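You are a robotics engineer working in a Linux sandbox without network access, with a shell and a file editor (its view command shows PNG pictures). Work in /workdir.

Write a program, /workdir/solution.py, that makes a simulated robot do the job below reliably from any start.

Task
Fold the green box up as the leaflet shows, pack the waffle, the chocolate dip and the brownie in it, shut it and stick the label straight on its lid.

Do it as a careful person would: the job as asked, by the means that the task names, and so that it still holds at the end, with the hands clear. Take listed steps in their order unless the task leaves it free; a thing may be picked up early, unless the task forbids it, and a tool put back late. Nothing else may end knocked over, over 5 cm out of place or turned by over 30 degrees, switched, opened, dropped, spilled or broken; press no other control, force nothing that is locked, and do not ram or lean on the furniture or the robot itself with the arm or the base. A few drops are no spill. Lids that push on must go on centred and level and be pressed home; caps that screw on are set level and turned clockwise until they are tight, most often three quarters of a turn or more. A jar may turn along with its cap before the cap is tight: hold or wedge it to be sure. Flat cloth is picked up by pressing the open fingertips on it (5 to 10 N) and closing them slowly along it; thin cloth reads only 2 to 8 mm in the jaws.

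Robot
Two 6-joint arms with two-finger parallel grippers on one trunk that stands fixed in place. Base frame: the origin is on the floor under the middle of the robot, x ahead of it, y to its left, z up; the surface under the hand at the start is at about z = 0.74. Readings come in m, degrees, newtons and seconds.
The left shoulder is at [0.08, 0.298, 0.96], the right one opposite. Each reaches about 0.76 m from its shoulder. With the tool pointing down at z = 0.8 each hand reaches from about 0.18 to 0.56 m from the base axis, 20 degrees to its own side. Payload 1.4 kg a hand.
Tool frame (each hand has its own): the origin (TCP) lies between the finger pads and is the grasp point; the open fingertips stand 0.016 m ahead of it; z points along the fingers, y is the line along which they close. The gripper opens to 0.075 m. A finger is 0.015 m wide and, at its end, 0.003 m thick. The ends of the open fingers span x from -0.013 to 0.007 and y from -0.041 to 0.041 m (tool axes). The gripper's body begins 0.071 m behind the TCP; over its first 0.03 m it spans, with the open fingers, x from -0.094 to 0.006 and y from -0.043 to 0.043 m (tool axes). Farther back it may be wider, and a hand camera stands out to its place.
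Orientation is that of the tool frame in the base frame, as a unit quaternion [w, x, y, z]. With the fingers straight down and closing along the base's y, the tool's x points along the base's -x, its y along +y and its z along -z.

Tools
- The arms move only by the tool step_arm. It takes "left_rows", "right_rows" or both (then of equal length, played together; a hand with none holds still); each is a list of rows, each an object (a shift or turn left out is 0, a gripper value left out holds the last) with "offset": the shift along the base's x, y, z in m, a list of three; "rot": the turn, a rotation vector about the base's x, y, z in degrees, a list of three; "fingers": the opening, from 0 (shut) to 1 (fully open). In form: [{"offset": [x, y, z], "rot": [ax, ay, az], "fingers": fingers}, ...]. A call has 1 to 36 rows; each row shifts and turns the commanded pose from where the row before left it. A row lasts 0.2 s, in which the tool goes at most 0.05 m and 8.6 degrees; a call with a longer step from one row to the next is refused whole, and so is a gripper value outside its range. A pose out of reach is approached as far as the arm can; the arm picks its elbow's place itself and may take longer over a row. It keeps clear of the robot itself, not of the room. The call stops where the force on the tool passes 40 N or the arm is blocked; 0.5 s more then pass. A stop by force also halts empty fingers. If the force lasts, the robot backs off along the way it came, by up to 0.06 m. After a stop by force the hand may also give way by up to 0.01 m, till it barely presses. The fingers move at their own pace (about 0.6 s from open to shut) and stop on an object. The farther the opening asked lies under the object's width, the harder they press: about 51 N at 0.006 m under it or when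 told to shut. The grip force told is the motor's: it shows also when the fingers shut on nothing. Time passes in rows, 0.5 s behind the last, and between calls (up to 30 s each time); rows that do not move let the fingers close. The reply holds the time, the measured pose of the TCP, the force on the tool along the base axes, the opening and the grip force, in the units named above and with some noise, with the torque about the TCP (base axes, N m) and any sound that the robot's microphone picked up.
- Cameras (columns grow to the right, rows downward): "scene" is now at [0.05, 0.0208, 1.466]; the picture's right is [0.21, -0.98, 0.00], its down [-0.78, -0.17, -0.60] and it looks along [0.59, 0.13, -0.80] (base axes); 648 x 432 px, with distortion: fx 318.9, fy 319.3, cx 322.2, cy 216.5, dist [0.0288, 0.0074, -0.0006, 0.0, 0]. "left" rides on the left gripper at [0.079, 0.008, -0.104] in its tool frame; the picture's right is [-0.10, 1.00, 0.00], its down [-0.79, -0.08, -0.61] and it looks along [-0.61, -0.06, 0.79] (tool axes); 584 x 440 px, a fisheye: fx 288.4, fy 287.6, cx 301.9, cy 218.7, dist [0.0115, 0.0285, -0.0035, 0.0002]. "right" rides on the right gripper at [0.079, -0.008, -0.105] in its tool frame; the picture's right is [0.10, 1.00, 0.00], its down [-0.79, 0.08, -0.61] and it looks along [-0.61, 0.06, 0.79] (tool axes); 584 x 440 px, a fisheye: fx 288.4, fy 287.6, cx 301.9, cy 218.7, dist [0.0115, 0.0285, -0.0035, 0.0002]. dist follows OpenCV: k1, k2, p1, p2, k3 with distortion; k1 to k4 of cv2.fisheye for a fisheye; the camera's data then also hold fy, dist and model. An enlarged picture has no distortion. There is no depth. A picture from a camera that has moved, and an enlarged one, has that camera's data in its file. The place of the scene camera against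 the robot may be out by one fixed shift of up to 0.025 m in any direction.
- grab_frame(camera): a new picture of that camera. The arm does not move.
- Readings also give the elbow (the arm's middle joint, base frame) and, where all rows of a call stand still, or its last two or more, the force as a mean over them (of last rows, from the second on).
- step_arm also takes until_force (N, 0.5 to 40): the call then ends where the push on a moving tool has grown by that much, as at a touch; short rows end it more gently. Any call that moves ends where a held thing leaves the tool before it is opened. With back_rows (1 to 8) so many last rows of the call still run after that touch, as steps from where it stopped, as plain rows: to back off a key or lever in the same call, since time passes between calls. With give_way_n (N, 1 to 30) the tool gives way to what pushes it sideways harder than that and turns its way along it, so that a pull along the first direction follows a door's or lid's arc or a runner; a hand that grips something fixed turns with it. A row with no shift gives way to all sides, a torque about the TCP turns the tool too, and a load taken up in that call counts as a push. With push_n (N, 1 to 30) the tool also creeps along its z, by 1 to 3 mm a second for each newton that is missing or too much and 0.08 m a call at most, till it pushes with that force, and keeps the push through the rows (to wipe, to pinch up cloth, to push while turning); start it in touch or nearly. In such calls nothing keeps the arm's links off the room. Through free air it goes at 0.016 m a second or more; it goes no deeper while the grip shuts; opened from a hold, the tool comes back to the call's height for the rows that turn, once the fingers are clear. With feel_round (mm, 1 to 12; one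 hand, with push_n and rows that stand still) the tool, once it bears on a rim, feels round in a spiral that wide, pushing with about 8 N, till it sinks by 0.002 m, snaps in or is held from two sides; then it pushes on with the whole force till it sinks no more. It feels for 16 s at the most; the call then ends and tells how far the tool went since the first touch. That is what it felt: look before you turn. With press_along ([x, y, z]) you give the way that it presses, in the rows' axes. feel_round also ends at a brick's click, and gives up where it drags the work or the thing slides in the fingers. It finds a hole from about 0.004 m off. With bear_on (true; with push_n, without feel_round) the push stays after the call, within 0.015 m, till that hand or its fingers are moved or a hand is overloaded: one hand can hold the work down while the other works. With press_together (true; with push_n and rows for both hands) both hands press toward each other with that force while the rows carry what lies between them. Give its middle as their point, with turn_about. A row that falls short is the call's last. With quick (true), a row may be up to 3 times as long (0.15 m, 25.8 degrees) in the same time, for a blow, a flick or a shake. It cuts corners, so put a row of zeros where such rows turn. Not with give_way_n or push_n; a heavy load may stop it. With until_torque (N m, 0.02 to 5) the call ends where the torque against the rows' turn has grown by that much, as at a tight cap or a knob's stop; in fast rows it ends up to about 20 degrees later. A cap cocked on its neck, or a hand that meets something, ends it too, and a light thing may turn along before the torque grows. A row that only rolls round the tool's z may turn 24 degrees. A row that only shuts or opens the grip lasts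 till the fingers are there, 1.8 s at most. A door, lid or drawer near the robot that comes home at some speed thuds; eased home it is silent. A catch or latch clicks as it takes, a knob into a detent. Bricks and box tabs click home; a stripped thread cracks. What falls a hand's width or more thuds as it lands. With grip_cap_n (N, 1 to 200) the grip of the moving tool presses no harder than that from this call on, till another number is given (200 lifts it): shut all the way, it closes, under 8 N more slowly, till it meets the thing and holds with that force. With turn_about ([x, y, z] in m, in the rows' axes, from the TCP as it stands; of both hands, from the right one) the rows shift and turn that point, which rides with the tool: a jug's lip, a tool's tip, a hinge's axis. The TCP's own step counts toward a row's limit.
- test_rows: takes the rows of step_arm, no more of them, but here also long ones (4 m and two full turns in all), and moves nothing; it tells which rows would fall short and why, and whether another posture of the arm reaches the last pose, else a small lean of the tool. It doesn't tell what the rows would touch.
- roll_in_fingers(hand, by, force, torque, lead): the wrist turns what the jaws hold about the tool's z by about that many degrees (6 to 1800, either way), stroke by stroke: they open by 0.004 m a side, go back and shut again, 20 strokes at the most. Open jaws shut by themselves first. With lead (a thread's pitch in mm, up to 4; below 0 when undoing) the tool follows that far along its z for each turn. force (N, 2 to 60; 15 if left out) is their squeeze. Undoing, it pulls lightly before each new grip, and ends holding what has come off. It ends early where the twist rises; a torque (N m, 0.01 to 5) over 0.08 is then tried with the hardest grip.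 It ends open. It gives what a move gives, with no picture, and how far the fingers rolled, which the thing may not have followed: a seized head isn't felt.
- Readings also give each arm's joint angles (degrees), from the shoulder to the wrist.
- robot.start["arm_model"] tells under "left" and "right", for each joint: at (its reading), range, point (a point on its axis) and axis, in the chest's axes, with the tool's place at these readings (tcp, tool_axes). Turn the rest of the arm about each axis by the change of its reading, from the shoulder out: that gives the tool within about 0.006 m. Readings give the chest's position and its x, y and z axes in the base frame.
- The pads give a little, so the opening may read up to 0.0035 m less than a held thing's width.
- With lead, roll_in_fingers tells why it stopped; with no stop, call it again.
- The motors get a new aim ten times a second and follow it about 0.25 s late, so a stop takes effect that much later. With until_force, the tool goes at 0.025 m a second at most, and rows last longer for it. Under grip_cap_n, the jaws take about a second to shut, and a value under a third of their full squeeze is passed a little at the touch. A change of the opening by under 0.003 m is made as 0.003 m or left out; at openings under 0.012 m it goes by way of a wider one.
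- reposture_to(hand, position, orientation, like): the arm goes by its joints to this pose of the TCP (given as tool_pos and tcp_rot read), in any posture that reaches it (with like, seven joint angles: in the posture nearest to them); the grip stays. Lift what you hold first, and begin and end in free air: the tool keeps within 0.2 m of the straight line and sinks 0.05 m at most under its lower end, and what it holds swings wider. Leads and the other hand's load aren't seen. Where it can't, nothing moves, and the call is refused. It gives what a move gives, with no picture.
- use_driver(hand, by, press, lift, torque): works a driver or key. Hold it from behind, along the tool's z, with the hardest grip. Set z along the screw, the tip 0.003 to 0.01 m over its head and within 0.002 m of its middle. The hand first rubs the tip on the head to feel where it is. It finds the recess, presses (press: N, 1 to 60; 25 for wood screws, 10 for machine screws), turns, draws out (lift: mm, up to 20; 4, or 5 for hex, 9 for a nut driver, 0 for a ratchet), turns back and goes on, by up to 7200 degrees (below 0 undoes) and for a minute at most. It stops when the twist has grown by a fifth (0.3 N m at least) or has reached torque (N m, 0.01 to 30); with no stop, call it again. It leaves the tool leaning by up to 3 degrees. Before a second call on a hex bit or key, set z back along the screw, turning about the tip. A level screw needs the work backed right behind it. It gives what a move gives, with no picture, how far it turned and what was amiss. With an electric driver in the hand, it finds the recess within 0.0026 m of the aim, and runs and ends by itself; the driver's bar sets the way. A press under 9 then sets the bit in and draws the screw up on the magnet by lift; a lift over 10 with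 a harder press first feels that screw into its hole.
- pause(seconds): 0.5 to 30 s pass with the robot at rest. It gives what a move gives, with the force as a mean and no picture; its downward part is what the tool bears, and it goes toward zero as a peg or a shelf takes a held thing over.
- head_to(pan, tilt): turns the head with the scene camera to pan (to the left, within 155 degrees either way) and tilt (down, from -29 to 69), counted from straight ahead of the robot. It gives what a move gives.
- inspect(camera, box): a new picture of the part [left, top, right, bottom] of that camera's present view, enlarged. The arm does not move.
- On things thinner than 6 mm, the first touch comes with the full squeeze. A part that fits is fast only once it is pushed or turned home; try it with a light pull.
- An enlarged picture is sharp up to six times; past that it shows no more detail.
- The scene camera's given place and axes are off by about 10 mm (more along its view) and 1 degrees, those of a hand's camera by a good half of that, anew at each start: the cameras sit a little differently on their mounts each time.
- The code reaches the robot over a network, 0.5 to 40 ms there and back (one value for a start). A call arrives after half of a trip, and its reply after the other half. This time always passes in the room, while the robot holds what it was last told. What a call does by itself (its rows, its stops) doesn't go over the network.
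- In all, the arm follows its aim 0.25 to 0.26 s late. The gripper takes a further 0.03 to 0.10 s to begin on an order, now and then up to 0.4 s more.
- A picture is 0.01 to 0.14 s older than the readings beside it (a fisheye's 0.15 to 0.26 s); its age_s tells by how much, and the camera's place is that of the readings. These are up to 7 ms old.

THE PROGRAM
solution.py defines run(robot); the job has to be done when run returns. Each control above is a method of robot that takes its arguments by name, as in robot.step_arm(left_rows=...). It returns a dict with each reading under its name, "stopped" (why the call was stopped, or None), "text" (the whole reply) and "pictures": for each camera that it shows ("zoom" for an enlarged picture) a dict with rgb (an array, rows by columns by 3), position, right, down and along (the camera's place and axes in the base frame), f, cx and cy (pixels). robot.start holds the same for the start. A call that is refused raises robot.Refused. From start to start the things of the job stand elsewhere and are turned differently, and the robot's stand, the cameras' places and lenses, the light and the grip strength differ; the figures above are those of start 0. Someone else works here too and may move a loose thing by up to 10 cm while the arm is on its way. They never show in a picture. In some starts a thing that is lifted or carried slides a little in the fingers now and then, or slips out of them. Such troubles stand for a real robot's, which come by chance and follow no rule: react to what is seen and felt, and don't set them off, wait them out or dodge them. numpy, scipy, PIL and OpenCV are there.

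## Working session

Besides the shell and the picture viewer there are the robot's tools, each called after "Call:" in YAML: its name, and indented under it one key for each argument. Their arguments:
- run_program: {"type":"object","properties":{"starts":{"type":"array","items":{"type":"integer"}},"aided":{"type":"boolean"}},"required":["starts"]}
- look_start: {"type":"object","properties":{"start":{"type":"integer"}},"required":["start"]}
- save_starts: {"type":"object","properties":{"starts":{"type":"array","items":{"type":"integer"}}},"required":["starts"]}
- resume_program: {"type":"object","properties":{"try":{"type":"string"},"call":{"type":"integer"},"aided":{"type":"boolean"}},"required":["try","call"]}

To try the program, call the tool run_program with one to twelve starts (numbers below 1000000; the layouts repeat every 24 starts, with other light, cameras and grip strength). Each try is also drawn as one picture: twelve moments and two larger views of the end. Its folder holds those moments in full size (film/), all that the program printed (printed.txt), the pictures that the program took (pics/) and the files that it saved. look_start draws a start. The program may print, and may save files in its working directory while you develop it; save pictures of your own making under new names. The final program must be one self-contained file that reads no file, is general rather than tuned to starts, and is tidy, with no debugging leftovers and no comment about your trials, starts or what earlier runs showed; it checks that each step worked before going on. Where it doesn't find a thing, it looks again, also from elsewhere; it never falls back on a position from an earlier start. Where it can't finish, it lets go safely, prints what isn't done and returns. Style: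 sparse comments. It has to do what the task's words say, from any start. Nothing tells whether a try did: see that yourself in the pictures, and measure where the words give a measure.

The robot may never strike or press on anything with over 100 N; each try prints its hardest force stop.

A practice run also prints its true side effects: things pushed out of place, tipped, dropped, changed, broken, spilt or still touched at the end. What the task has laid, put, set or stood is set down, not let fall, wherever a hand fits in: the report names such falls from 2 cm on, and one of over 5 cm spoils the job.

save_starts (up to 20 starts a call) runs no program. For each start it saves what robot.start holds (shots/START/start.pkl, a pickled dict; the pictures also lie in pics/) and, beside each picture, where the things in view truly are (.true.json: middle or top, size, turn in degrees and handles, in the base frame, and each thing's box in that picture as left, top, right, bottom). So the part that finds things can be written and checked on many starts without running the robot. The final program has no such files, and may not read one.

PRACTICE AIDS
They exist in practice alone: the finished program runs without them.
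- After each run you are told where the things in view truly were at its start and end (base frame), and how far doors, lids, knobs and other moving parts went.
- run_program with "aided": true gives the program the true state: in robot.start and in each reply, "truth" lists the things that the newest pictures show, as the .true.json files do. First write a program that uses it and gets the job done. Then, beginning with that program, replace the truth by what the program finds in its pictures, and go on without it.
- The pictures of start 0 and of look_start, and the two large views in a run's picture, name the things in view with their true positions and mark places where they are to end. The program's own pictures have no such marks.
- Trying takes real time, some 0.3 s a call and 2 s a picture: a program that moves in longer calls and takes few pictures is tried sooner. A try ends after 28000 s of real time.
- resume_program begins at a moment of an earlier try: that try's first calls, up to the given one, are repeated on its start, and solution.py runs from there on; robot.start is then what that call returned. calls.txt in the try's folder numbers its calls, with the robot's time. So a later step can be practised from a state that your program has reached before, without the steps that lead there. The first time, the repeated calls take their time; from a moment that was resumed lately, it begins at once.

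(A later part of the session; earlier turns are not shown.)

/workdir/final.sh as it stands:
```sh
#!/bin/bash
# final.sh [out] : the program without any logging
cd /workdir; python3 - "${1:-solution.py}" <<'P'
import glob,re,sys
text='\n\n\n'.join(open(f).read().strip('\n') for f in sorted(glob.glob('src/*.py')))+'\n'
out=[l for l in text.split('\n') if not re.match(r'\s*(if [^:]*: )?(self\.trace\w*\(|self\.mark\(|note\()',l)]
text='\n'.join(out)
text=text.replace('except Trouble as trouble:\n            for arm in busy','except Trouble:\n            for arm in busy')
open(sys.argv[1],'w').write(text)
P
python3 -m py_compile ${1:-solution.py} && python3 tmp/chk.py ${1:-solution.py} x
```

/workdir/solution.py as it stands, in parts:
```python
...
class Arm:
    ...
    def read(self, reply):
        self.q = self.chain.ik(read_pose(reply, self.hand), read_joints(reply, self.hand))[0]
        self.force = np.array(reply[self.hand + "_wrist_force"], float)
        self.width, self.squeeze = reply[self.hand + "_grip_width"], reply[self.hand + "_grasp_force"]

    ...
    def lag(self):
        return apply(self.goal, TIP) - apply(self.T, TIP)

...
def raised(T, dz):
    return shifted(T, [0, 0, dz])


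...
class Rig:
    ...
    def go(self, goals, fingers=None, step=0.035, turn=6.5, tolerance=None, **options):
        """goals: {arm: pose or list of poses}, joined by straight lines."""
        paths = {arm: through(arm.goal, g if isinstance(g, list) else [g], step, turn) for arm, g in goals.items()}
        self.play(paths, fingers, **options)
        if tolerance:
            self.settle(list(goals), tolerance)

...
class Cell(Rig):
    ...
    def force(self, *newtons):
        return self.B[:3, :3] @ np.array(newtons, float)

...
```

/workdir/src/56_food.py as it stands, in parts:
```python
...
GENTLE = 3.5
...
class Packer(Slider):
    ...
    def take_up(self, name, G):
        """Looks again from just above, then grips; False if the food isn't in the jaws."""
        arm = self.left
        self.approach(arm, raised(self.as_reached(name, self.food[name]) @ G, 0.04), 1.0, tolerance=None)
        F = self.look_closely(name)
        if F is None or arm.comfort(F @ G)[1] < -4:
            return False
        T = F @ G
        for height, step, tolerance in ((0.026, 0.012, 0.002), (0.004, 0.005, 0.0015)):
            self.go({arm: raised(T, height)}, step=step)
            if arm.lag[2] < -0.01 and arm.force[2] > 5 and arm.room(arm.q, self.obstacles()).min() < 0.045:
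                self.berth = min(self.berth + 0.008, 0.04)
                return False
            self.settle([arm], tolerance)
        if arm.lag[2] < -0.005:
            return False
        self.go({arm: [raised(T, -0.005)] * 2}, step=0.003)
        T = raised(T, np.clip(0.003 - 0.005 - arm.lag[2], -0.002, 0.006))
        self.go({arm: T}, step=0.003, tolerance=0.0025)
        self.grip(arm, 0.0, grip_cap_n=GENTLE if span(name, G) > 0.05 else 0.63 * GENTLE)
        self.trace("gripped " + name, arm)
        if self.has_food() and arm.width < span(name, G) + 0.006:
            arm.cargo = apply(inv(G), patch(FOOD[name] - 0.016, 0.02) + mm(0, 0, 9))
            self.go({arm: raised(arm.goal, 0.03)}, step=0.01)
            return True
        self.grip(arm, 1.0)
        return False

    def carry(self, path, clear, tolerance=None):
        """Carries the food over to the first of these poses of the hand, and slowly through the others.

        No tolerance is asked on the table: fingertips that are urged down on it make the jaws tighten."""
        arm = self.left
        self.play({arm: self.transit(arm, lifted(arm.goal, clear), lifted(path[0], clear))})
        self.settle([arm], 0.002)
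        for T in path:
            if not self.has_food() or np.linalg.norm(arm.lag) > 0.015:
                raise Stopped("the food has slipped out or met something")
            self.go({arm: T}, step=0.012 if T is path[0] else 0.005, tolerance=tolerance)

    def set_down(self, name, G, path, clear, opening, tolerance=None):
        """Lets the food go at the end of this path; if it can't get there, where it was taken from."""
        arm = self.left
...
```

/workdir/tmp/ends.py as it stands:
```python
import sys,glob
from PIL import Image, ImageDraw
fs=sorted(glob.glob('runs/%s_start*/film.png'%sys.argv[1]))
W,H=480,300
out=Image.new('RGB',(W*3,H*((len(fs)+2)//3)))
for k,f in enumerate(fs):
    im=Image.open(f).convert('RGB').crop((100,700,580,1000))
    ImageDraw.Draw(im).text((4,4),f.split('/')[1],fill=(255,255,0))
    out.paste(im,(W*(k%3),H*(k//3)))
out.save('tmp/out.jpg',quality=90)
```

```bash
cd /workdir && python3 - <<'P'
f='src/56_food.py'
s=open(f).read()
def rep(a,b):
    global s
    assert s.count(a)==1,(a,s.count(a)); s=s.replace(a,b)
rep("0.63 * GENTLE","0.7 * GENTLE")
rep("else 0.005, tolerance=tolerance)\n","""else 0.005, tolerance=tolerance)
        if tolerance is None and arm.lag[2] < -0.004 and arm.force[2] < 3:
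            self.go({arm: raised(arm.goal, max(arm.lag[2] + 0.001, -0.008))}, step=0.005)
""")
open(f,'w').write(s)
P
sed -n 84,122p src/56_food.py; ./final.sh && cp solution.py final_111.py && diff final_099.py final_111.py | wc -l
```

```text
            arm.cargo = apply(inv(G), patch(FOOD[name] - 0.016, 0.02) + mm(0, 0, 9))
            self.go({arm: raised(arm.goal, 0.03)}, step=0.01)
            return True
        self.grip(arm, 1.0)
        return False

    def carry(self, path, clear, tolerance=None):
        """Carries the food over to the first of these poses of the hand, and slowly through the others.

        No tolerance is asked on the table: fingertips that are urged down on it make the jaws tighten."""
        arm = self.left
        self.play({arm: self.transit(arm, lifted(arm.goal, clear), lifted(path[0], clear))})
        self.settle([arm], 0.002)
        for T in path:
            if not self.has_food() or np.linalg.norm(arm.lag) > 0.015:
                raise Stopped("the food has slipped out or met something")
            self.go({arm: T}, step=0.012 if T is path[0] else 0.005, tolerance=tolerance)
        if tolerance is None and arm.lag[2] < -0.004 and arm.force[2] < 3:
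            self.go({arm: raised(arm.goal, max(arm.lag[2] + 0.001, -0.008))}, step=0.005)

    def set_down(self, name, G, path, clear, opening, tolerance=None):
        """Lets the food go at the end of this path; if it can't get there, where it was taken from."""
        arm = self.left
        try:
            self.carry(path, clear, tolerance)
        except Trouble:
            if self.has_food():
                T = self.as_reached(name, self.food[name]) @ G
                self.carry([raised(T, 0.02), T], clear)
            raise
        finally:
            arm.cargo = arm.cargo[:0]
        self.trace("set down", arm)
        self.grip(arm, min(1.0, (arm.width + opening) / OPEN))

    def move_aside(self, name, taken):
        """Moves food to a free place, if possible one from which it can be packed."""
        grasps = list(islice(self.grasps(name), 6)) or list(islice(self.grasps(name, tight=True), 6))
        if not grasps:
unused ['face_samples', 'run'] ['about', 'arc', 'beside', 'difference', 'drawn', 'find', 'jaws', 'laying', 'leaning', 'outside', 'pinch', 'press', 'push', 'rect', 'residuals', 'step', 'taking', 'tip', 'touch', 'under', 'unpack']
34
```

Call:
run_program:
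  starts: [235,236,237,238,239,240,241,242,243,244,245,246]
  aided: false

```text
start 235: the program ran to its end; ended at 1214 s after 765 calls; force stops 1, the hardest at 40 N; side effects: none; picture: runs/111_start235/film.png
truly, at the start (base frame, m): green box middle [0.455, -0.081, 0.741], turned -119.0 degrees; waffle middle [0.627, 0.272, 0.749], turned 133.0 degrees; green box inside top [0.458, -0.083, 0.743], turned -119.0 degrees; chocolate dip middle [0.495, 0.284, 0.748], turned 61.0 degrees; brownie middle [0.396, 0.412, 0.748], turned 42.0 degrees; label middle [0.522, -0.446, 0.815], turned -98.0 degrees; green box right inner wall middle [0.353, -0.266, 0.741], turned to 0.0 degrees (shut 90.0, open 0.0); green box right wall top middle [0.37, -0.234, 0.741], turned to 0.0 degrees (shut 90.0, open 0.0); label feeder middle [0.56, -0.452, 0.777], turned -98.0 degrees; green box right outer wall middle [0.389, -0.201, 0.741], turned to 0.0 degrees (shut 90.0, open 0.0); green box right back ear middle [0.476, -0.238, 0.741], turned to 0.0 degrees (shut 90.0, open 0.0); green box right front ear middle [0.311, -0.147, 0.741], turned to -0.0 degrees (shut 90.0, open 0.0); green box right lid wing middle [0.565, -0.276, 0.741], turned to 0.0 degrees (shut 90.0, open 0.0)
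truly, at the end (base frame, m): green box middle [0.444, 0.015, 0.741], turned -90.0 degrees; brownie middle [0.424, 0.049, 0.751], turned 90.0 degrees; label middle [0.442, -0.006, 0.809], turned -91.0 degrees; label feeder middle [0.56, -0.452, 0.777], turned -98.0 degrees; green box left wall top middle [0.444, 0.115, 0.81], turned to 86.9 degrees (shut 90.0, open 0.0)
truly, parts that move: green box right inner wall turns from 90 (shut) to 0 (open) degrees: 0 at the start, 0 to 111.3 on the way, 89.2 at the end; green box right wall top turns from 90 (shut) to 0 (open) degrees: 0 at the start, -0.1 to 98.9 on the way, 90.2 at the end; green box right outer wall turns from 90 (shut) to 0 (open) degrees: 0 at the start, 0 to 90.6 on the way, 89.6 at the end; green box right back ear turns from 90 (shut) to 0 (open) degrees: 0 at the start, 0 to 172 on the way, 89.6 at the end; green box right front ear turns from 90 (shut) to 0 (open) degrees: -0 at the start, -78.9 to 172 on the way, 89.5 at the end; green box right lid wing turns from 90 (shut) to 0 (open) degrees: 0 at the start, 0 to 162.4 on the way, 89.1 at the end; green box left outer wall turns from 90 (shut) to 0 (open) degrees: 0 at the start, -0.6 to 90.5 on the way, 89.6 at the end; green box left front ear turns from 90 (shut) to 0 (open) degrees: -0 at the start, -78.9 to 172 on the way, 89.5 at the end
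The box is packed, shut and labelled.

start 236: the program ran to its end; ended at 1173 s after 737 calls; force stops 0; side effects: none; picture: runs/111_start236/film.png
truly, at the start (base frame, m): green box middle [0.415, 0.036, 0.741], turned -92.0 degrees; waffle middle [0.603, 0.291, 0.749], turned -44.0 degrees; green box inside top [0.419, 0.036, 0.743], turned -92.0 degrees; chocolate dip middle [0.418, 0.469, 0.748], turned -27.0 degrees; brownie middle [0.407, 0.344, 0.748], turned 55.0 degrees; label middle [0.425, -0.359, 0.815], turned -114.0 degrees; green box left inner wall middle [0.423, 0.248, 0.741], turned to 0.0 degrees (shut 90.0, open 0.0); green box left wall top middle [0.421, 0.211, 0.741], turned to 0.0 degrees (shut 90.0, open 0.0); green box left front ear middle [0.325, 0.167, 0.741], turned to -0.0 degrees (shut 90.0, open 0.0); green box left outer wall middle [0.42, 0.174, 0.741], turned to 0.0 degrees (shut 90.0, open 0.0); green box right front ear middle [0.316, -0.088, 0.741], turned to -0.0 degrees (shut 90.0, open 0.0); green box front wall middle [0.319, 0.04, 0.741], turned to 0.0 degrees (shut 90.0, open 0.0); green box right outer wall middle [0.409, -0.101, 0.741], turned to 0.0 degrees (shut 90.0, open 0.0); green box right wall top middle [0.408, -0.139, 0.741], turned to 0.0 degrees (shut 90.0, open 0.0); green box left back ear middle [0.514, 0.16, 0.741], turned to 0.0 degrees (shut 90.0, open 0.0); green box right inner wall middle [0.407, -0.175, 0.741], turned to 0.0 degrees (shut 90.0, open 0.0)
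truly, at the end (base frame, m): green box middle [0.422, 0.019, 0.741], turned -87.0 degrees; brownie middle [0.401, 0.051, 0.751], turned 93.0 degrees; label middle [0.424, -0.001, 0.809], turned -86.0 degrees; label feeder middle [0.459, -0.375, 0.777], turned -114.0 degrees; green box left wall top middle [0.416, 0.119, 0.81], turned to 87.5 degrees (shut 90.0, open 0.0); green box left front ear middle [0.382, 0.117, 0.775], turned to 89.5 degrees (shut 90.0, open 0.0); green box left outer wall middle [0.416, 0.122, 0.776], turned to 89.6 degrees (shut 90.0, open 0.0)
truly, parts that move: green box left inner wall turns from 90 (shut) to 0 (open) degrees: 0 at the start, 0 to 109.7 on the way, 91.9 at the end; green box left wall top turns from 90 (shut) to 0 (open) degrees: 0 at the start, -0.2 to 99.2 on the way, 87.5 at the end; green box left front ear turns from 90 (shut) to 0 (open) degrees: -0 at the start, -78.9 to 172 on the way, 89.5 at the end; green box left outer wall turns from 90 (shut) to 0 (open) degrees: 0 at the start, -0.5 to 90.5 on the way, 89.6 at the end; green box right front ear turns from 90 (shut) to 0 (open) degrees: -0 at the start, -78.9 to 172 on the way, 89.5 at the end; green box front wall turns from 90 (shut) to 0 (open) degrees: 0 at the start, 0 to 162.1 on the way, 89.2 at the end; green box right outer wall turns from 90 (shut) to 0 (open) degrees: 0 at the start, 0 to 91.1 on the way, 89.6 at the end; green box right wall top turns from 90 (shut) to 0 (open) degrees: 0 at the start, -0.1 to 94.9 on the way, 87.7 at the end
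The box is packed, shut and labelled.

start 237: the program ran to its end; ended at 1161 s after 719 calls; force stops 0; side effects: none; picture: runs/111_start237/film.png
truly, at the start (base frame, m): green box middle [0.441, -0.03, 0.741], turned -90.0 degrees; waffle middle [0.589, 0.225, 0.749], turned 52.0 degrees; green box inside top [0.445, -0.03, 0.743], turned -90.0 degrees; chocolate dip middle [0.644, 0.346, 0.748], turned 47.0 degrees; brownie middle [0.511, 0.361, 0.748], turned 21.0 degrees; label middle [0.632, -0.367, 0.815], turned -75.0 degrees; green box front wall middle [0.346, -0.03, 0.741], turned to 0.0 degrees (shut 90.0, open 0.0); green box right front ear middle [0.347, -0.157, 0.741], turned to -0.0 degrees (shut 90.0, open 0.0); green box left front ear middle [0.347, 0.098, 0.741], turned to -0.0 degrees (shut 90.0, open 0.0); green box right outer wall middle [0.441, -0.167, 0.741], turned to 0.0 degrees (shut 90.0, open 0.0); green box right wall top middle [0.441, -0.205, 0.741], turned to 0.0 degrees (shut 90.0, open 0.0); green box left outer wall middle [0.441, 0.108, 0.741], turned to 0.0 degrees (shut 90.0, open 0.0); green box right inner wall middle [0.441, -0.241, 0.741], turned to 0.0 degrees (shut 90.0, open 0.0); green box left wall top middle [0.441, 0.145, 0.741], turned to 0.0 degrees (shut 90.0, open 0.0); green box back wall middle [0.537, -0.03, 0.741], turned to -0.0 degrees (shut 90.0, open 0.0); green box right back ear middle [0.536, -0.157, 0.741], turned to 0.0 degrees (shut 90.0, open 0.0)
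truly, at the end (base frame, m): green box middle [0.438, 0.01, 0.741], turned -91.0 degrees; brownie middle [0.419, 0.044, 0.751], turned -91.0 degrees; label middle [0.44, -0.004, 0.809], turned -91.0 degrees; green box left wall top middle [0.44, 0.11, 0.81], turned to 89.1 degrees (shut 90.0, open 0.0); green box left front ear middle [0.405, 0.111, 0.775], turned to 89.5 degrees (shut 90.0, open 0.0)
truly, parts that move: green box front wall turns from 90 (shut) to 0 (open) degrees: 0 at the start, 0 to 162 on the way, 89.2 at the end; green box right front ear turns from 90 (shut) to 0 (open) degrees: -0 at the start, -78.9 to 172 on the way, 89.5 at the end; green box left front ear turns from 90 (shut) to 0 (open) degrees: -0 at the start, -78.9 to 172 on the way, 89.5 at the end; green box right outer wall turns from 90 (shut) to 0 (open) degrees: 0 at the start, 0 to 90.8 on the way, 89.6 at the end; green box right wall top turns from 90 (shut) to 0 (open) degrees: 0 at the start, -0.1 to 98.9 on the way, 88.2 at the end; green box left outer wall turns from 90 (shut) to 0 (open) degrees: 0 at the start, -0.4 to 90.5 on the way, 89.6 at the end; green box right inner wall turns from 90 (shut) to 0 (open) degrees: 0 at the start, 0 to 111.5 on the way, 91.2 at the end; green box left wall top turns from 90 (shut) to 0 (open) degrees: 0 at the start, -0.2 to 99.4 on the way, 89.1 at the end
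The box is packed, shut and labelled.

start 238: the program ran to its end; ended at 1425 s after 893 calls; force stops 2, the hardest at 40 N; side effects: none; picture: runs/111_start238/film.png
truly, at the start (base frame, m): green box middle [0.455, -0.012, 0.741], turned -149.0 degrees; waffle middle [0.585, 0.254, 0.749], turned 130.0 degrees; green box inside top [0.457, -0.016, 0.743], turned -149.0 degrees; chocolate dip middle [0.43, 0.383, 0.748], turned -61.0 degrees; brownie middle [0.332, 0.295, 0.748], turned -67.0 degrees; label middle [0.341, -0.365, 0.815], turned -90.0 degrees; label feeder middle [0.379, -0.365, 0.777], turned -90.0 degrees; green box front wall middle [0.406, 0.07, 0.741], turned to 0.0 degrees (shut 90.0, open 0.0); green box left front ear middle [0.516, 0.134, 0.741], turned to -0.0 degrees (shut 90.0, open 0.0); green box right front ear middle [0.297, 0.003, 0.741], turned to -0.0 degrees (shut 90.0, open 0.0); green box right lid wing middle [0.452, -0.236, 0.741], turned to 0.0 degrees (shut 90.0, open 0.0); green box left outer wall middle [0.573, 0.058, 0.741], turned to 0.0 degrees (shut 90.0, open 0.0); green box left wall top middle [0.605, 0.077, 0.741], turned to 0.0 degrees (shut 90.0, open 0.0); green box right back ear middle [0.394, -0.158, 0.741], turned to 0.0 degrees (shut 90.0, open 0.0); green box tuck flap middle [0.599, -0.252, 0.741], turned to -0.0 degrees (shut 90.0, open 0.0); green box left inner wall middle [0.637, 0.096, 0.741], turned to 0.0 degrees (shut 90.0, open 0.0)
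truly, at the end (base frame, m): green box middle [0.448, 0.012, 0.741], turned -86.0 degrees; waffle middle [0.478, 0.027, 0.752], turned 95.0 degrees; green box inside top [0.452, 0.012, 0.743], turned -86.0 degrees; chocolate dip middle [0.431, -0.04, 0.753], turned -50.0 degrees; brownie middle [0.425, 0.048, 0.751], turned -86.0 degrees; label middle [0.449, -0.006, 0.809], turned -86.0 degrees; label feeder middle [0.379, -0.365, 0.777], turned -90.0 degrees; green box left wall top middle [0.441, 0.111, 0.81], turned to 88.3 degrees (shut 90.0, open 0.0)
truly, parts that move: green box front wall turns from 90 (shut) to 0 (open) degrees: 0 at the start, -0.1 to 161.9 on the way, 89.3 at the end; green box left front ear turns from 90 (shut) to 0 (open) degrees: -0 at the start, -78.9 to 172 on the way, 89.5 at the end; green box right front ear turns from 90 (shut) to 0 (open) degrees: -0 at the start, -78.9 to 172 on the way, 89.5 at the end; green box right lid wing turns from 90 (shut) to 0 (open) degrees: 0 at the start, -0.2 to 172 on the way, 90.6 at the end; green box left outer wall turns from 90 (shut) to 0 (open) degrees: 0 at the start, -0.4 to 90.5 on the way, 89.6 at the end; green box left wall top turns from 90 (shut) to 0 (open) degrees: 0 at the start, -0.1 to 99.1 on the way, 88.3 at the end; green box right back ear turns from 90 (shut) to 0 (open) degrees: 0 at the start, 0 to 172 on the way, 89.6 at the end; green box tuck flap turns from 90 (shut) to 0 (open) degrees: -0 at the start, -0 to 133.4 on the way, 88.5 at the end
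The box is packed, shut and labelled.

start 239: the program ran to its end; ended at 1433 s after 882 calls; force stops 0; side effects: none; picture: runs/111_start239/film.png
truly, at the start (base frame, m): green box middle [0.541, -0.011, 0.741], turned 115.0 degrees; waffle middle [0.723, 0.314, 0.749], turned 55.0 degrees; green box inside top [0.537, -0.013, 0.743], turned 115.0 degrees; chocolate dip middle [0.428, 0.489, 0.748], turned 120.0 degrees; brownie middle [0.464, 0.333, 0.748], turned 28.0 degrees; label middle [0.384, -0.311, 0.815], turned -74.0 degrees; green box tuck flap middle [0.287, -0.128, 0.741], turned to -0.0 degrees (shut 90.0, open 0.0); green box right lid wing middle [0.319, 0.016, 0.741], turned to 0.0 degrees (shut 90.0, open 0.0); green box lid middle [0.369, -0.09, 0.741], turned to -0.0 degrees (shut 90.0, open 0.0); green box back wall middle [0.454, -0.051, 0.741], turned to -0.0 degrees (shut 90.0, open 0.0); green box right back ear middle [0.402, 0.065, 0.741], turned to 0.0 degrees (shut 90.0, open 0.0); green box left lid wing middle [0.417, -0.197, 0.741], turned to 0.0 degrees (shut 90.0, open 0.0); label feeder middle [0.421, -0.3, 0.777], turned -74.0 degrees; green box left back ear middle [0.509, -0.167, 0.741], turned to 0.0 degrees (shut 90.0, open 0.0); green box right outer wall middle [0.484, 0.114, 0.741], turned to 0.0 degrees (shut 90.0, open 0.0); green box right wall top middle [0.468, 0.148, 0.741], turned to 0.0 degrees (shut 90.0, open 0.0)
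truly, at the end (base frame, m): green box middle [0.426, 0.018, 0.741], turned -95.0 degrees; label middle [0.42, 0.0, 0.809], turned -95.0 degrees; label feeder middle [0.421, -0.3, 0.777], turned -74.0 degrees; green box left front ear middle [0.401, 0.12, 0.775], turned to 89.5 degrees (shut 90.0, open 0.0); green box left wall top middle [0.435, 0.117, 0.81], turned to 88.3 degrees (shut 90.0, open 0.0)
truly, parts that move: green box tuck flap turns from 90 (shut) to 0 (open) degrees: -0 at the start, -0 to 149.8 on the way, 88.9 at the end; green box right lid wing turns from 90 (shut) to 0 (open) degrees: 0 at the start, -1.9 to 166.6 on the way, 89.1 at the end; green box lid turns from 90 (shut) to 0 (open) degrees: -0 at the start, -5.7 to 91.1 on the way, 90.8 at the end; green box back wall turns from 90 (shut) to 0 (open) degrees: -0 at the start, -0 to 92.2 on the way, 91.1 at the end; green box right back ear turns from 90 (shut) to 0 (open) degrees: 0 at the start, 0 to 172 on the way, 89.6 at the end; green box left lid wing turns from 90 (shut) to 0 (open) degrees: 0 at the start, -1.5 to 165.6 on the way, 89.5 at the end; green box left back ear turns from 90 (shut) to 0 (open) degrees: 0 at the start, 0 to 172 on the way, 89.6 at the end; green box right outer wall turns from 90 (shut) to 0 (open) degrees: 0 at the start, 0 to 90.8 on the way, 89.6 at the end
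The box is packed, shut and labelled.

start 240: the program ran to its end; ended at 1179 s after 742 calls; force stops 0; side effects: none; picture: runs/111_start240/film.png
truly, at the start (base frame, m): green box middle [0.432, 0.085, 0.741], turned -76.0 degrees; waffle middle [0.457, 0.403, 0.749], turned 129.0 degrees; green box inside top [0.435, 0.086, 0.743], turned -76.0 degrees; chocolate dip middle [0.32, 0.573, 0.748], turned -28.0 degrees; brownie middle [0.336, 0.398, 0.748], turned 170.0 degrees; label middle [0.402, -0.283, 0.815], turned -84.0 degrees; label feeder middle [0.439, -0.279, 0.777], turned -84.0 degrees; green box left inner wall middle [0.379, 0.29, 0.741], turned to 0.0 degrees (shut 90.0, open 0.0); green box left wall top middle [0.388, 0.255, 0.741], turned to 0.0 degrees (shut 90.0, open 0.0); green box left outer wall middle [0.397, 0.219, 0.741], turned to 0.0 degrees (shut 90.0, open 0.0); green box left front ear middle [0.309, 0.185, 0.741], turned to -0.0 degrees (shut 90.0, open 0.0); green box left back ear middle [0.491, 0.233, 0.741], turned to 0.0 degrees (shut 90.0, open 0.0); green box left lid wing middle [0.586, 0.247, 0.741], turned to 0.0 degrees (shut 90.0, open 0.0); green box right inner wall middle [0.485, -0.119, 0.741], turned to 0.0 degrees (shut 90.0, open 0.0); green box right front ear middle [0.372, -0.062, 0.741], turned to -0.0 degrees (shut 90.0, open 0.0); green box right wall top middle [0.475, -0.084, 0.741], turned to 0.0 degrees (shut 90.0, open 0.0)
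truly, at the end (base frame, m): green box middle [0.432, 0.005, 0.741], turned -90.0 degrees; label middle [0.43, -0.018, 0.809], turned -90.0 degrees; label feeder middle [0.439, -0.279, 0.777], turned -84.0 degrees; green box left wall top middle [0.431, 0.105, 0.81], turned to 84.9 degrees (shut 90.0, open 0.0)
truly, parts that move: green box left inner wall turns from 90 (shut) to 0 (open) degrees: 0 at the start, 0 to 111.1 on the way, 94.5 at the end; green box left wall top turns from 90 (shut) to 0 (open) degrees: 0 at the start, -0.1 to 98.4 on the way, 84.9 at the end; green box left outer wall turns from 90 (shut) to 0 (open) degrees: 0 at the start, -0.2 to 90.6 on the way, 89.6 at the end; green box left front ear turns from 90 (shut) to 0 (open) degrees: -0 at the start, -78.9 to 172 on the way, 89.5 at the end; green box left back ear turns from 90 (shut) to 0 (open) degrees: 0 at the start, 0 to 172 on the way, 89.6 at the end; green box left lid wing turns from 90 (shut) to 0 (open) degrees: 0 at the start, -1.3 to 165.3 on the way, 89.2 at the end; green box right inner wall turns from 90 (shut) to 0 (open) degrees: 0 at the start, 0 to 110 on the way, 91.3 at the end; green box right front ear turns from 90 (shut) to 0 (open) degrees: -0 at the start, -78.9 to 172 on the way, 89.5 at the end
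The box is packed, shut and labelled.

start 241: the program ran to its end; ended at 1193 s after 767 calls; force stops 0; side effects: none; picture: runs/111_start241/film.png
truly, at the start (base frame, m): green box middle [0.412, 0.06, 0.741], turned -147.0 degrees; waffle middle [0.518, 0.432, 0.749], turned 133.0 degrees; green box inside top [0.414, 0.056, 0.743], turned -147.0 degrees; chocolate dip middle [0.34, 0.303, 0.748], turned 6.0 degrees; brownie middle [0.26, 0.512, 0.748], turned -56.0 degrees; label middle [0.467, -0.302, 0.815], turned -122.0 degrees; green box front wall middle [0.36, 0.14, 0.741], turned to 0.0 degrees (shut 90.0, open 0.0); label feeder middle [0.499, -0.322, 0.777], turned -122.0 degrees; green box left front ear middle [0.468, 0.208, 0.741], turned to -0.0 degrees (shut 90.0, open 0.0); green box right front ear middle [0.254, 0.07, 0.741], turned to -0.0 degrees (shut 90.0, open 0.0); green box right lid wing middle [0.415, -0.164, 0.741], turned to 0.0 degrees (shut 90.0, open 0.0); green box left outer wall middle [0.528, 0.134, 0.741], turned to 0.0 degrees (shut 90.0, open 0.0); green box right outer wall middle [0.296, -0.014, 0.741], turned to 0.0 degrees (shut 90.0, open 0.0); green box right back ear middle [0.355, -0.088, 0.741], turned to 0.0 degrees (shut 90.0, open 0.0); green box left wall top middle [0.559, 0.154, 0.741], turned to 0.0 degrees (shut 90.0, open 0.0); green box right wall top middle [0.264, -0.034, 0.741], turned to 0.0 degrees (shut 90.0, open 0.0)
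truly, at the end (base frame, m): green box middle [0.431, 0.014, 0.741], turned -91.0 degrees; brownie middle [0.413, 0.048, 0.751], turned -91.0 degrees; label middle [0.426, -0.005, 0.809], turned -92.0 degrees; label feeder middle [0.499, -0.322, 0.777], turned -122.0 degrees; green box left wall top middle [0.433, 0.115, 0.81], turned to 88.5 degrees (shut 90.0, open 0.0); green box left front ear middle [0.399, 0.115, 0.775], turned to 89.5 degrees (shut 90.0, open 0.0)
truly, parts that move: green box front wall turns from 90 (shut) to 0 (open) degrees: 0 at the start, 0 to 162.1 on the way, 89.2 at the end; green box left front ear turns from 90 (shut) to 0 (open) degrees: -0 at the start, -78.9 to 172 on the way, 89.5 at the end; green box right front ear turns from 90 (shut) to 0 (open) degrees: -0 at the start, -78.9 to 172 on the way, 89.6 at the end; green box right lid wing turns from 90 (shut) to 0 (open) degrees: 0 at the start, -1.5 to 170.7 on the way, 89.1 at the end; green box left outer wall turns from 90 (shut) to 0 (open) degrees: 0 at the start, -0.1 to 90.5 on the way, 89.6 at the end; green box right outer wall turns from 90 (shut) to 0 (open) degrees: 0 at the start, 0 to 90.9 on the way, 89.6 at the end; green box right back ear turns from 90 (shut) to 0 (open) degrees: 0 at the start, 0 to 172 on the way, 89.8 at the end; green box left wall top turns from 90 (shut) to 0 (open) degrees: 0 at the start, -0.1 to 99.3 on the way, 88.5 at the end
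The box is packed, shut and labelled.

start 242: the program ran to its end; ended at 1928 s after 1184 calls; force stops 4, the hardest at 78 N; side effects: none; picture: runs/111_start242/film.png
truly, at the start (base frame, m): green box middle [0.404, -0.057, 0.741], turned -89.0 degrees; waffle middle [0.737, 0.215, 0.749], turned 39.0 degrees; green box inside top [0.408, -0.057, 0.743], turned -89.0 degrees; chocolate dip middle [0.379, 0.241, 0.748], turned -14.0 degrees; brownie middle [0.619, 0.247, 0.748], turned 58.0 degrees; label middle [0.387, -0.423, 0.815], turned -121.0 degrees; green box front wall middle [0.309, -0.058, 0.741], turned to 0.0 degrees (shut 90.0, open 0.0); green box right front ear middle [0.312, -0.186, 0.741], turned to -0.0 degrees (shut 90.0, open 0.0); green box right outer wall middle [0.406, -0.194, 0.741], turned to 0.0 degrees (shut 90.0, open 0.0); green box right wall top middle [0.407, -0.232, 0.741], turned to 0.0 degrees (shut 90.0, open 0.0); green box left front ear middle [0.308, 0.069, 0.741], turned to -0.0 degrees (shut 90.0, open 0.0); green box back wall middle [0.5, -0.055, 0.741], turned to -0.0 degrees (shut 90.0, open 0.0); green box right inner wall middle [0.407, -0.268, 0.741], turned to 0.0 degrees (shut 90.0, open 0.0); green box left outer wall middle [0.402, 0.081, 0.741], turned to 0.0 degrees (shut 90.0, open 0.0); green box right back ear middle [0.5, -0.183, 0.741], turned to 0.0 degrees (shut 90.0, open 0.0); green box left wall top middle [0.401, 0.118, 0.741], turned to 0.0 degrees (shut 90.0, open 0.0)
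truly, at the end (base frame, m): green box middle [0.442, 0.057, 0.741], turned -83.0 degrees; waffle middle [0.559, 0.388, 0.749], turned 38.0 degrees; green box inside top [0.446, 0.058, 0.743], turned -83.0 degrees; chocolate dip middle [0.36, 0.391, 0.748], turned -16.0 degrees; brownie middle [0.462, 0.459, 0.748], turned 56.0 degrees; label middle [0.387, -0.423, 0.815], turned -121.0 degrees; label feeder middle [0.42, -0.442, 0.777], turned -121.0 degrees; green box left inner wall middle [0.418, 0.241, 0.807], turned to 2.9 degrees (shut 90.0, open 0.0); green box left wall top middle [0.42, 0.222, 0.776], turned to 27.9 degrees (shut 90.0, open 0.0); green box left outer wall middle [0.425, 0.19, 0.757], turned to 27.3 degrees (shut 90.0, open 0.0); green box left front ear middle [0.394, 0.156, 0.775], turned to 81.5 degrees (shut 90.0, open 0.0); green box left lid wing middle [0.516, 0.185, 0.864], turned to -0.2 degrees (shut 90.0, open 0.0); green box left back ear middle [0.464, 0.158, 0.775], turned to 95.0 degrees (shut 90.0, open 0.0)
truly, parts that move: green box front wall turns from 90 (shut) to 0 (open) degrees: 0 at the start, 0 to 161.8 on the way, 88.6 at the end; green box right front ear turns from 90 (shut) to 0 (open) degrees: -0 at the start, -78.9 to 172 on the way, 89.5 at the end; green box right outer wall turns from 90 (shut) to 0 (open) degrees: 0 at the start, 0 to 90.5 on the way, 89.6 at the end; green box right wall top turns from 90 (shut) to 0 (open) degrees: 0 at the start, 0 to 99 on the way, 92.7 at the end; green box left front ear turns from 90 (shut) to 0 (open) degrees: -0 at the start, -78.9 to 172 on the way, 81.5 at the end; green box back wall turns from 90 (shut) to 0 (open) degrees: -0 at the start, -0 to 92.1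 on the way, 88.3 at the end; green box right inner wall turns from 90 (shut) to 0 (open) degrees: 0 at the start, -1.3 to 110.4 on the way, 86.7 at the end; green box left outer wall turns from 90 (shut) to 0 (open) degrees: 0 at the start, -0.3 to 74.9 on the way, 27.3 at the end
Not done: fold the box, pack the food, shut the box, stick the label on (the right side is not locked).

start 243: the program ran to its end; ended at 1275 s after 824 calls; force stops 0; side effects: none; picture: runs/111_start243/film.png
truly, at the start (base frame, m): green box middle [0.322, 0.001, 0.741], turned -81.0 degrees; waffle middle [0.607, 0.261, 0.749], turned -84.0 degrees; green box inside top [0.326, 0.002, 0.743], turned -81.0 degrees; chocolate dip middle [0.375, 0.326, 0.748], turned -84.0 degrees; brownie middle [0.274, 0.312, 0.748], turned 22.0 degrees; label middle [0.316, -0.376, 0.815], turned -101.0 degrees; green box front wall middle [0.228, -0.014, 0.741], turned to 0.0 degrees (shut 90.0, open 0.0); green box right front ear middle [0.249, -0.139, 0.741], turned to -0.0 degrees (shut 90.0, open 0.0); green box right outer wall middle [0.344, -0.134, 0.741], turned to 0.0 degrees (shut 90.0, open 0.0); green box right wall top middle [0.35, -0.171, 0.741], turned to 0.0 degrees (shut 90.0, open 0.0); green box left inner wall middle [0.289, 0.21, 0.741], turned to 0.0 degrees (shut 90.0, open 0.0); green box left front ear middle [0.209, 0.112, 0.741], turned to -0.0 degrees (shut 90.0, open 0.0); green box back wall middle [0.417, 0.016, 0.741], turned to -0.0 degrees (shut 90.0, open 0.0); green box left wall top middle [0.295, 0.174, 0.741], turned to 0.0 degrees (shut 90.0, open 0.0); green box left outer wall middle [0.301, 0.137, 0.741], turned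 to 0.0 degrees (shut 90.0, open 0.0); green box right back ear middle [0.435, -0.11, 0.741], turned to 0.0 degrees (shut 90.0, open 0.0)
truly, at the end (base frame, m): green box middle [0.44, 0.018, 0.741], turned -88.0 degrees; brownie middle [0.42, 0.051, 0.751], turned -88.0 degrees; label middle [0.439, -0.004, 0.809], turned -87.0 degrees; label feeder middle [0.353, -0.383, 0.777], turned -101.0 degrees; green box left wall top middle [0.436, 0.118, 0.81], turned to 89.0 degrees (shut 90.0, open 0.0); green box left front ear middle [0.402, 0.117, 0.775], turned to 89.5 degrees (shut 90.0, open 0.0)
truly, parts that move: green box front wall turns from 90 (shut) to 0 (open) degrees: 0 at the start, 0 to 162.1 on the way, 89.3 at the end; green box right front ear turns from 90 (shut) to 0 (open) degrees: -0 at the start, -78.9 to 172 on the way, 89.5 at the end; green box right outer wall turns from 90 (shut) to 0 (open) degrees: 0 at the start, 0 to 91 on the way, 89.6 at the end; green box right wall top turns from 90 (shut) to 0 (open) degrees: 0 at the start, -0.2 to 96.4 on the way, 88.6 at the end; green box left inner wall turns from 90 (shut) to 0 (open) degrees: 0 at the start, 0 to 110.3 on the way, 90.4 at the end; green box left front ear turns from 90 (shut) to 0 (open) degrees: -0 at the start, -78.9 to 172 on the way, 89.5 at the end; green box back wall turns from 90 (shut) to 0 (open) degrees: -0 at the start, -0 to 92.2 on the way, 91.1 at the end; green box left wall top turns from 90 (shut) to 0 (open) degrees: 0 at the start, -0.2 to 99.2 on the way, 89 at the end
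The box is packed, shut and labelled.

start 244: the program ran to its end; ended at 1208 s after 758 calls; force stops 0; side effects: none; picture: runs/111_start244/film.png
truly, at the start (base frame, m): green box middle [0.465, -0.068, 0.741], turned -49.0 degrees; waffle middle [0.615, 0.276, 0.749], turned -153.0 degrees; green box inside top [0.468, -0.066, 0.743], turned -49.0 degrees; chocolate dip middle [0.406, 0.312, 0.748], turned 69.0 degrees; brownie middle [0.42, 0.2, 0.748], turned 177.0 degrees; label middle [0.491, -0.455, 0.815], turned -99.0 degrees; green box left inner wall middle [0.327, 0.092, 0.741], turned to 0.0 degrees (shut 90.0, open 0.0); green box left wall top middle [0.351, 0.064, 0.741], turned to 0.0 degrees (shut 90.0, open 0.0); green box left back ear middle [0.453, 0.09, 0.741], turned to 0.0 degrees (shut 90.0, open 0.0); green box left outer wall middle [0.375, 0.036, 0.741], turned to 0.0 degrees (shut 90.0, open 0.0); green box left lid wing middle [0.532, 0.145, 0.741], turned to 0.0 degrees (shut 90.0, open 0.0); green box left front ear middle [0.31, -0.033, 0.741], turned to -0.0 degrees (shut 90.0, open 0.0); label feeder middle [0.528, -0.461, 0.777], turned -99.0 degrees; green box back wall middle [0.537, -0.006, 0.741], turned to -0.0 degrees (shut 90.0, open 0.0); green box lid middle [0.608, 0.055, 0.741], turned to -0.0 degrees (shut 90.0, open 0.0); green box front wall middle [0.393, -0.13, 0.741], turned to 0.0 degrees (shut 90.0, open 0.0)
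truly, at the end (base frame, m): green box middle [0.414, 0.028, 0.741], turned -87.0 degrees; brownie middle [0.393, 0.059, 0.751], turned 93.0 degrees; label middle [0.419, 0.006, 0.809], turned -88.0 degrees; label feeder middle [0.528, -0.461, 0.777], turned -99.0 degrees; green box left wall top middle [0.41, 0.128, 0.81], turned to 90.4 degrees (shut 90.0, open 0.0); green box left front ear middle [0.375, 0.127, 0.775], turned to 89.5 degrees (shut 90.0, open 0.0); green box left outer wall middle [0.41, 0.132, 0.776], turned to 89.6 degrees (shut 90.0, open 0.0); green box left inner wall middle [0.41, 0.125, 0.776], turned to 89.0 degrees (shut 90.0, open 0.0); green box left lid wing middle [0.411, 0.121, 0.782], turned to 89.1 degrees (shut 90.0, open 0.0)
truly, parts that move: green box left inner wall turns from 90 (shut) to 0 (open) degrees: 0 at the start, 0 to 109.7 on the way, 89 at the end; green box left wall top turns from 90 (shut) to 0 (open) degrees: 0 at the start, -0.2 to 99.1 on the way, 90.4 at the end; green box left back ear turns from 90 (shut) to 0 (open) degrees: 0 at the start, 0 to 172 on the way, 89.5 at the end; green box left outer wall turns from 90 (shut) to 0 (open) degrees: 0 at the start, -0.2 to 90.5 on the way, 89.6 at the end; green box left lid wing turns from 90 (shut) to 0 (open) degrees: 0 at the start, -1 to 168.1 on the way, 89.1 at the end; green box left front ear turns from 90 (shut) to 0 (open) degrees: -0 at the start, -78.9 to 172 on the way, 89.5 at the end; green box back wall turns from 90 (shut) to 0 (open) degrees: -0 at the start, -0 to 91.1 on the way, 91.1 at the end; green box lid turns from 90 (shut) to 0 (open) degrees: -0 at the start, -5.5 to 91.1 on the way, 91.1 at the end
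The box is packed, shut and labelled.

start 245: the program ran to its end; ended at 1153 s after 707 calls; force stops 0; side effects: none; picture: runs/111_start245/film.png
truly, at the start (base frame, m): green box middle [0.42, 0.042, 0.741], turned -87.0 degrees; waffle middle [0.511, 0.356, 0.749], turned 88.0 degrees; green box inside top [0.424, 0.042, 0.743], turned -87.0 degrees; chocolate dip middle [0.608, 0.376, 0.748], turned 37.0 degrees; brownie middle [0.407, 0.443, 0.748], turned 129.0 degrees; label middle [0.521, -0.252, 0.815], turned -119.0 degrees; green box left front ear middle [0.319, 0.165, 0.741], turned to -0.0 degrees (shut 90.0, open 0.0); green box left inner wall middle [0.409, 0.253, 0.741], turned to 0.0 degrees (shut 90.0, open 0.0); green box left wall top middle [0.411, 0.217, 0.741], turned to 0.0 degrees (shut 90.0, open 0.0); green box left outer wall middle [0.413, 0.179, 0.741], turned to 0.0 degrees (shut 90.0, open 0.0); label feeder middle [0.554, -0.271, 0.777], turned -119.0 degrees; green box right inner wall middle [0.43, -0.169, 0.741], turned to 0.0 degrees (shut 90.0, open 0.0); green box front wall middle [0.325, 0.037, 0.741], turned to 0.0 degrees (shut 90.0, open 0.0); green box right wall top middle [0.429, -0.133, 0.741], turned to 0.0 degrees (shut 90.0, open 0.0); green box left back ear middle [0.507, 0.174, 0.741], turned to 0.0 degrees (shut 90.0, open 0.0); green box right front ear middle [0.332, -0.09, 0.741], turned to -0.0 degrees (shut 90.0, open 0.0)
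truly, at the end (base frame, m): green box middle [0.443, 0.011, 0.741], turned -88.0 degrees; brownie middle [0.423, 0.045, 0.751], turned 92.0 degrees; label middle [0.438, -0.003, 0.809], turned -87.0 degrees; label feeder middle [0.554, -0.271, 0.777], turned -120.0 degrees; green box left wall top middle [0.44, 0.111, 0.81], turned to 88.4 degrees (shut 90.0, open 0.0); green box left front ear middle [0.406, 0.11, 0.775], turned to 89.5 degrees (shut 90.0, open 0.0)
truly, parts that move: green box left front ear turns from 90 (shut) to 0 (open) degrees: -0 at the start, -78.9 to 172 on the way, 89.5 at the end; green box left inner wall turns from 90 (shut) to 0 (open) degrees: 0 at the start, 0 to 109.6 on the way, 90.9 at the end; green box left wall top turns from 90 (shut) to 0 (open) degrees: 0 at the start, -0.2 to 99 on the way, 88.4 at the end; green box left outer wall turns from 90 (shut) to 0 (open) degrees: 0 at the start, -0.8 to 90.5 on the way, 89.6 at the end; green box right inner wall turns from 90 (shut) to 0 (open) degrees: 0 at the start, 0 to 112.1 on the way, 91.1 at the end; green box front wall turns from 90 (shut) to 0 (open) degrees: 0 at the start, 0 to 162 on the way, 89.2 at the end; green box right wall top turns from 90 (shut) to 0 (open) degrees: 0 at the start, -0.1 to 90.1 on the way, 88.3 at the end; green box left back ear turns from 90 (shut) to 0 (open) degrees: 0 at the start, 0 to 172 on the way, 89.5 at the end
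The box is packed, shut and labelled.

start 246: the program ran to its end; ended at 1202 s after 747 calls; force stops 0; side effects: none; picture: runs/111_start246/film.png
truly, at the start (base frame, m): green box middle [0.464, 0.207, 0.741], turned 160.0 degrees; waffle middle [0.487, 0.477, 0.749], turned 83.0 degrees; green box inside top [0.463, 0.203, 0.743], turned 160.0 degrees; chocolate dip middle [0.34, 0.428, 0.748], turned -86.0 degrees; brownie middle [0.276, 0.526, 0.748], turned -27.0 degrees; label middle [0.31, -0.199, 0.815], turned -95.0 degrees; green box right lid wing middle [0.289, 0.069, 0.741], turned to 0.0 degrees (shut 90.0, open 0.0); green box right inner wall middle [0.266, 0.28, 0.741], turned to 0.0 degrees (shut 90.0, open 0.0); green box tuck flap middle [0.368, -0.056, 0.741], turned to -0.0 degrees (shut 90.0, open 0.0); green box lid middle [0.399, 0.029, 0.741], turned to -0.0 degrees (shut 90.0, open 0.0); green box right wall top middle [0.3, 0.267, 0.741], turned to 0.0 degrees (shut 90.0, open 0.0); green box right front ear middle [0.377, 0.339, 0.741], turned to -0.0 degrees (shut 90.0, open 0.0); green box right back ear middle [0.312, 0.162, 0.741], turned to 0.0 degrees (shut 90.0, open 0.0); green box right outer wall middle [0.335, 0.254, 0.741], turned to 0.0 degrees (shut 90.0, open 0.0); green box back wall middle [0.432, 0.117, 0.741], turned to -0.0 degrees (shut 90.0, open 0.0); label feeder middle [0.348, -0.202, 0.777], turned -95.0 degrees
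truly, at the end (base frame, m): green box middle [0.43, 0.022, 0.741], turned -90.0 degrees; label middle [0.429, -0.002, 0.809], turned -91.0 degrees; label feeder middle [0.348, -0.202, 0.777], turned -95.0 degrees; green box left wall top middle [0.43, 0.122, 0.81], turned to 90.0 degrees (shut 90.0, open 0.0); green box left front ear middle [0.396, 0.122, 0.775], turned to 89.5 degrees (shut 90.0, open 0.0); green box left outer wall middle [0.43, 0.125, 0.776], turned to 89.6 degrees (shut 90.0, open 0.0)
truly, parts that move: green box right lid wing turns from 90 (shut) to 0 (open) degrees: 0 at the start, -1.6 to 168.5 on the way, 89.1 at the end; green box right inner wall turns from 90 (shut) to 0 (open) degrees: 0 at the start, 0 to 111.3 on the way, 92.4 at the end; green box tuck flap turns from 90 (shut) to 0 (open) degrees: -0 at the start, -0 to 145.7 on the way, 88.6 at the end; green box lid turns from 90 (shut) to 0 (open) degrees: -0 at the start, -4.3 to 91.1 on the way, 91.1 at the end; green box right wall top turns from 90 (shut) to 0 (open) degrees: 0 at the start, -0.2 to 97.6 on the way, 87 at the end; green box right front ear turns from 90 (shut) to 0 (open) degrees: -0 at the start, -78.8 to 172 on the way, 89.5 at the end; green box right back ear turns from 90 (shut) to 0 (open) degrees: 0 at the start, 0 to 172 on the way, 89.6 at the end; green box right outer wall turns from 90 (shut) to 0 (open) degrees: 0 at the start, 0 to 90.8 on the way, 89.6 at the end
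The box is packed, shut and labelled.
```

```bash
cd /workdir && cmp solution.py final_111.py && echo same && python3 tmp/ends.py 111 && ls runs | tail -13
```

```text
same
110_start234
111_start235
111_start236
111_start237
111_start238
111_start239
111_start240
111_start241
111_start242
111_start243
111_start244
111_start245
111_start246
```

```bash
cd /workdir && grep -n "def " src/60_fold.py src/80_main.py && cat runs/111_start242/printed.txt | tail -5; ls runs/111_start242
```

```text
src/60_fold.py:6:    def at(self, tip, along, camera=(0, -1, 0), finger=None, width=OPEN):
src/60_fold.py:13:    def on_panel(self, name, angles, tip, along, camera):
src/60_fold.py:16:    def spot(self, name, point, **angles):
src/60_fold.py:20:    def turning(self, T, point, axis, torque):
src/60_fold.py:27:    def hold(self, arm, spot=None, along=None):
src/60_fold.py:32:        def press(arm):
src/60_fold.py:49:    def put_back(self):
src/60_fold.py:63:    def tow(self, arm):
src/60_fold.py:69:    def turn_box(self, arm, goal):
src/60_fold.py:76:    def let_go(self, arm, up=0.11):
src/60_fold.py:80:    def edge_stroke(self, arm, crease, v, edge, stages):
src/60_fold.py:88:        def pad(x, z):
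src/60_fold.py:92:        def push(points, newtons, step, down=0):
src/60_fold.py:115:    def crease_back_ear(self, arm):
src/60_fold.py:124:    def lift_front_ear(self, arm):
src/60_fold.py:129:    def lift_front_wall(self, arm):
src/60_fold.py:133:        def leaning(wall, lean):
src/60_fold.py:140:        def under(x, z):
src/60_fold.py:150:    def flatten_front_ear(self, arm):
src/60_fold.py:154:        def tip(w):
src/60_fold.py:161:    def overbend_front_wall(self, arm):
src/60_fold.py:164:        def tip(x, z, lean):
src/60_fold.py:167:        def arc(angles, radius, lean, torque):
src/60_fold.py:188:    def crease_front_ear(self, arm):
src/60_fold.py:192:        def tip(w, up=0, off=4):
src/60_fold.py:212:    def side_edge(self, side):
src/60_fold.py:216:    def lift_side(self, arm):
src/60_fold.py:224:    def raise_back_wall(self, arm):
src/60_fold.py:229:        def pinch(wall, lean):
src/60_fold.py:254:    def trim_back_wall(self, arm):
src/60_fold.py:272:    def right_front_wall(self, arm):
src/60_fold.py:276:        def tip(wall):
src/60_fold.py:285:    def roll_side(self, arm):
src/60_fold.py:290:        def tip(a, z, lean, width):
src/60_fold.py:293:        def about(centre, radius, angle, lean, width):
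src/60_fold.py:341:    def press_ridge(self, arm):
src/60_fold.py:343:        def astride(z):
src/80_main.py:4:    def until(self, step, arm, crease, low, high=360, tries=10, hold=None):
src/80_main.py:16:    def fold_left(self):
src/80_main.py:31:    def fold_right(self):
src/80_main.py:39:    def lock_side(self, arm):
src/80_main.py:57:    def note_locked(self, c):
src/80_main.py:63:    def stand_back_wall(self):
src/80_main.py:79:    def lock_sides(self):
src/80_main.py:97:    def turn_for_packing(self):
src/80_main.py:104:    def pack_food(self):
src/80_main.py:124:    def fold_wing(self, arm):
src/80_main.py:131:    def fold_wings(self):
src/80_main.py:138:    def tuck_in(self, arm):
src/80_main.py:160:    def shut_lid(self):
src/80_main.py:174:    def plan_for_label(self, tried):
src/80_main.py:191:    def take_label(self):
src/80_main.py:202:    def stick_label(self):
src/80_main.py:217:    def let_all_go(self):
src/80_main.py:222:    def persist(self, step):
src/80_main.py:235:    def work(self):
Not done: fold the box, pack the food, shut the box, stick the label on (the right side is not locked).
calls.txt
film
film.png
pics
printed.txt
solution.py
```

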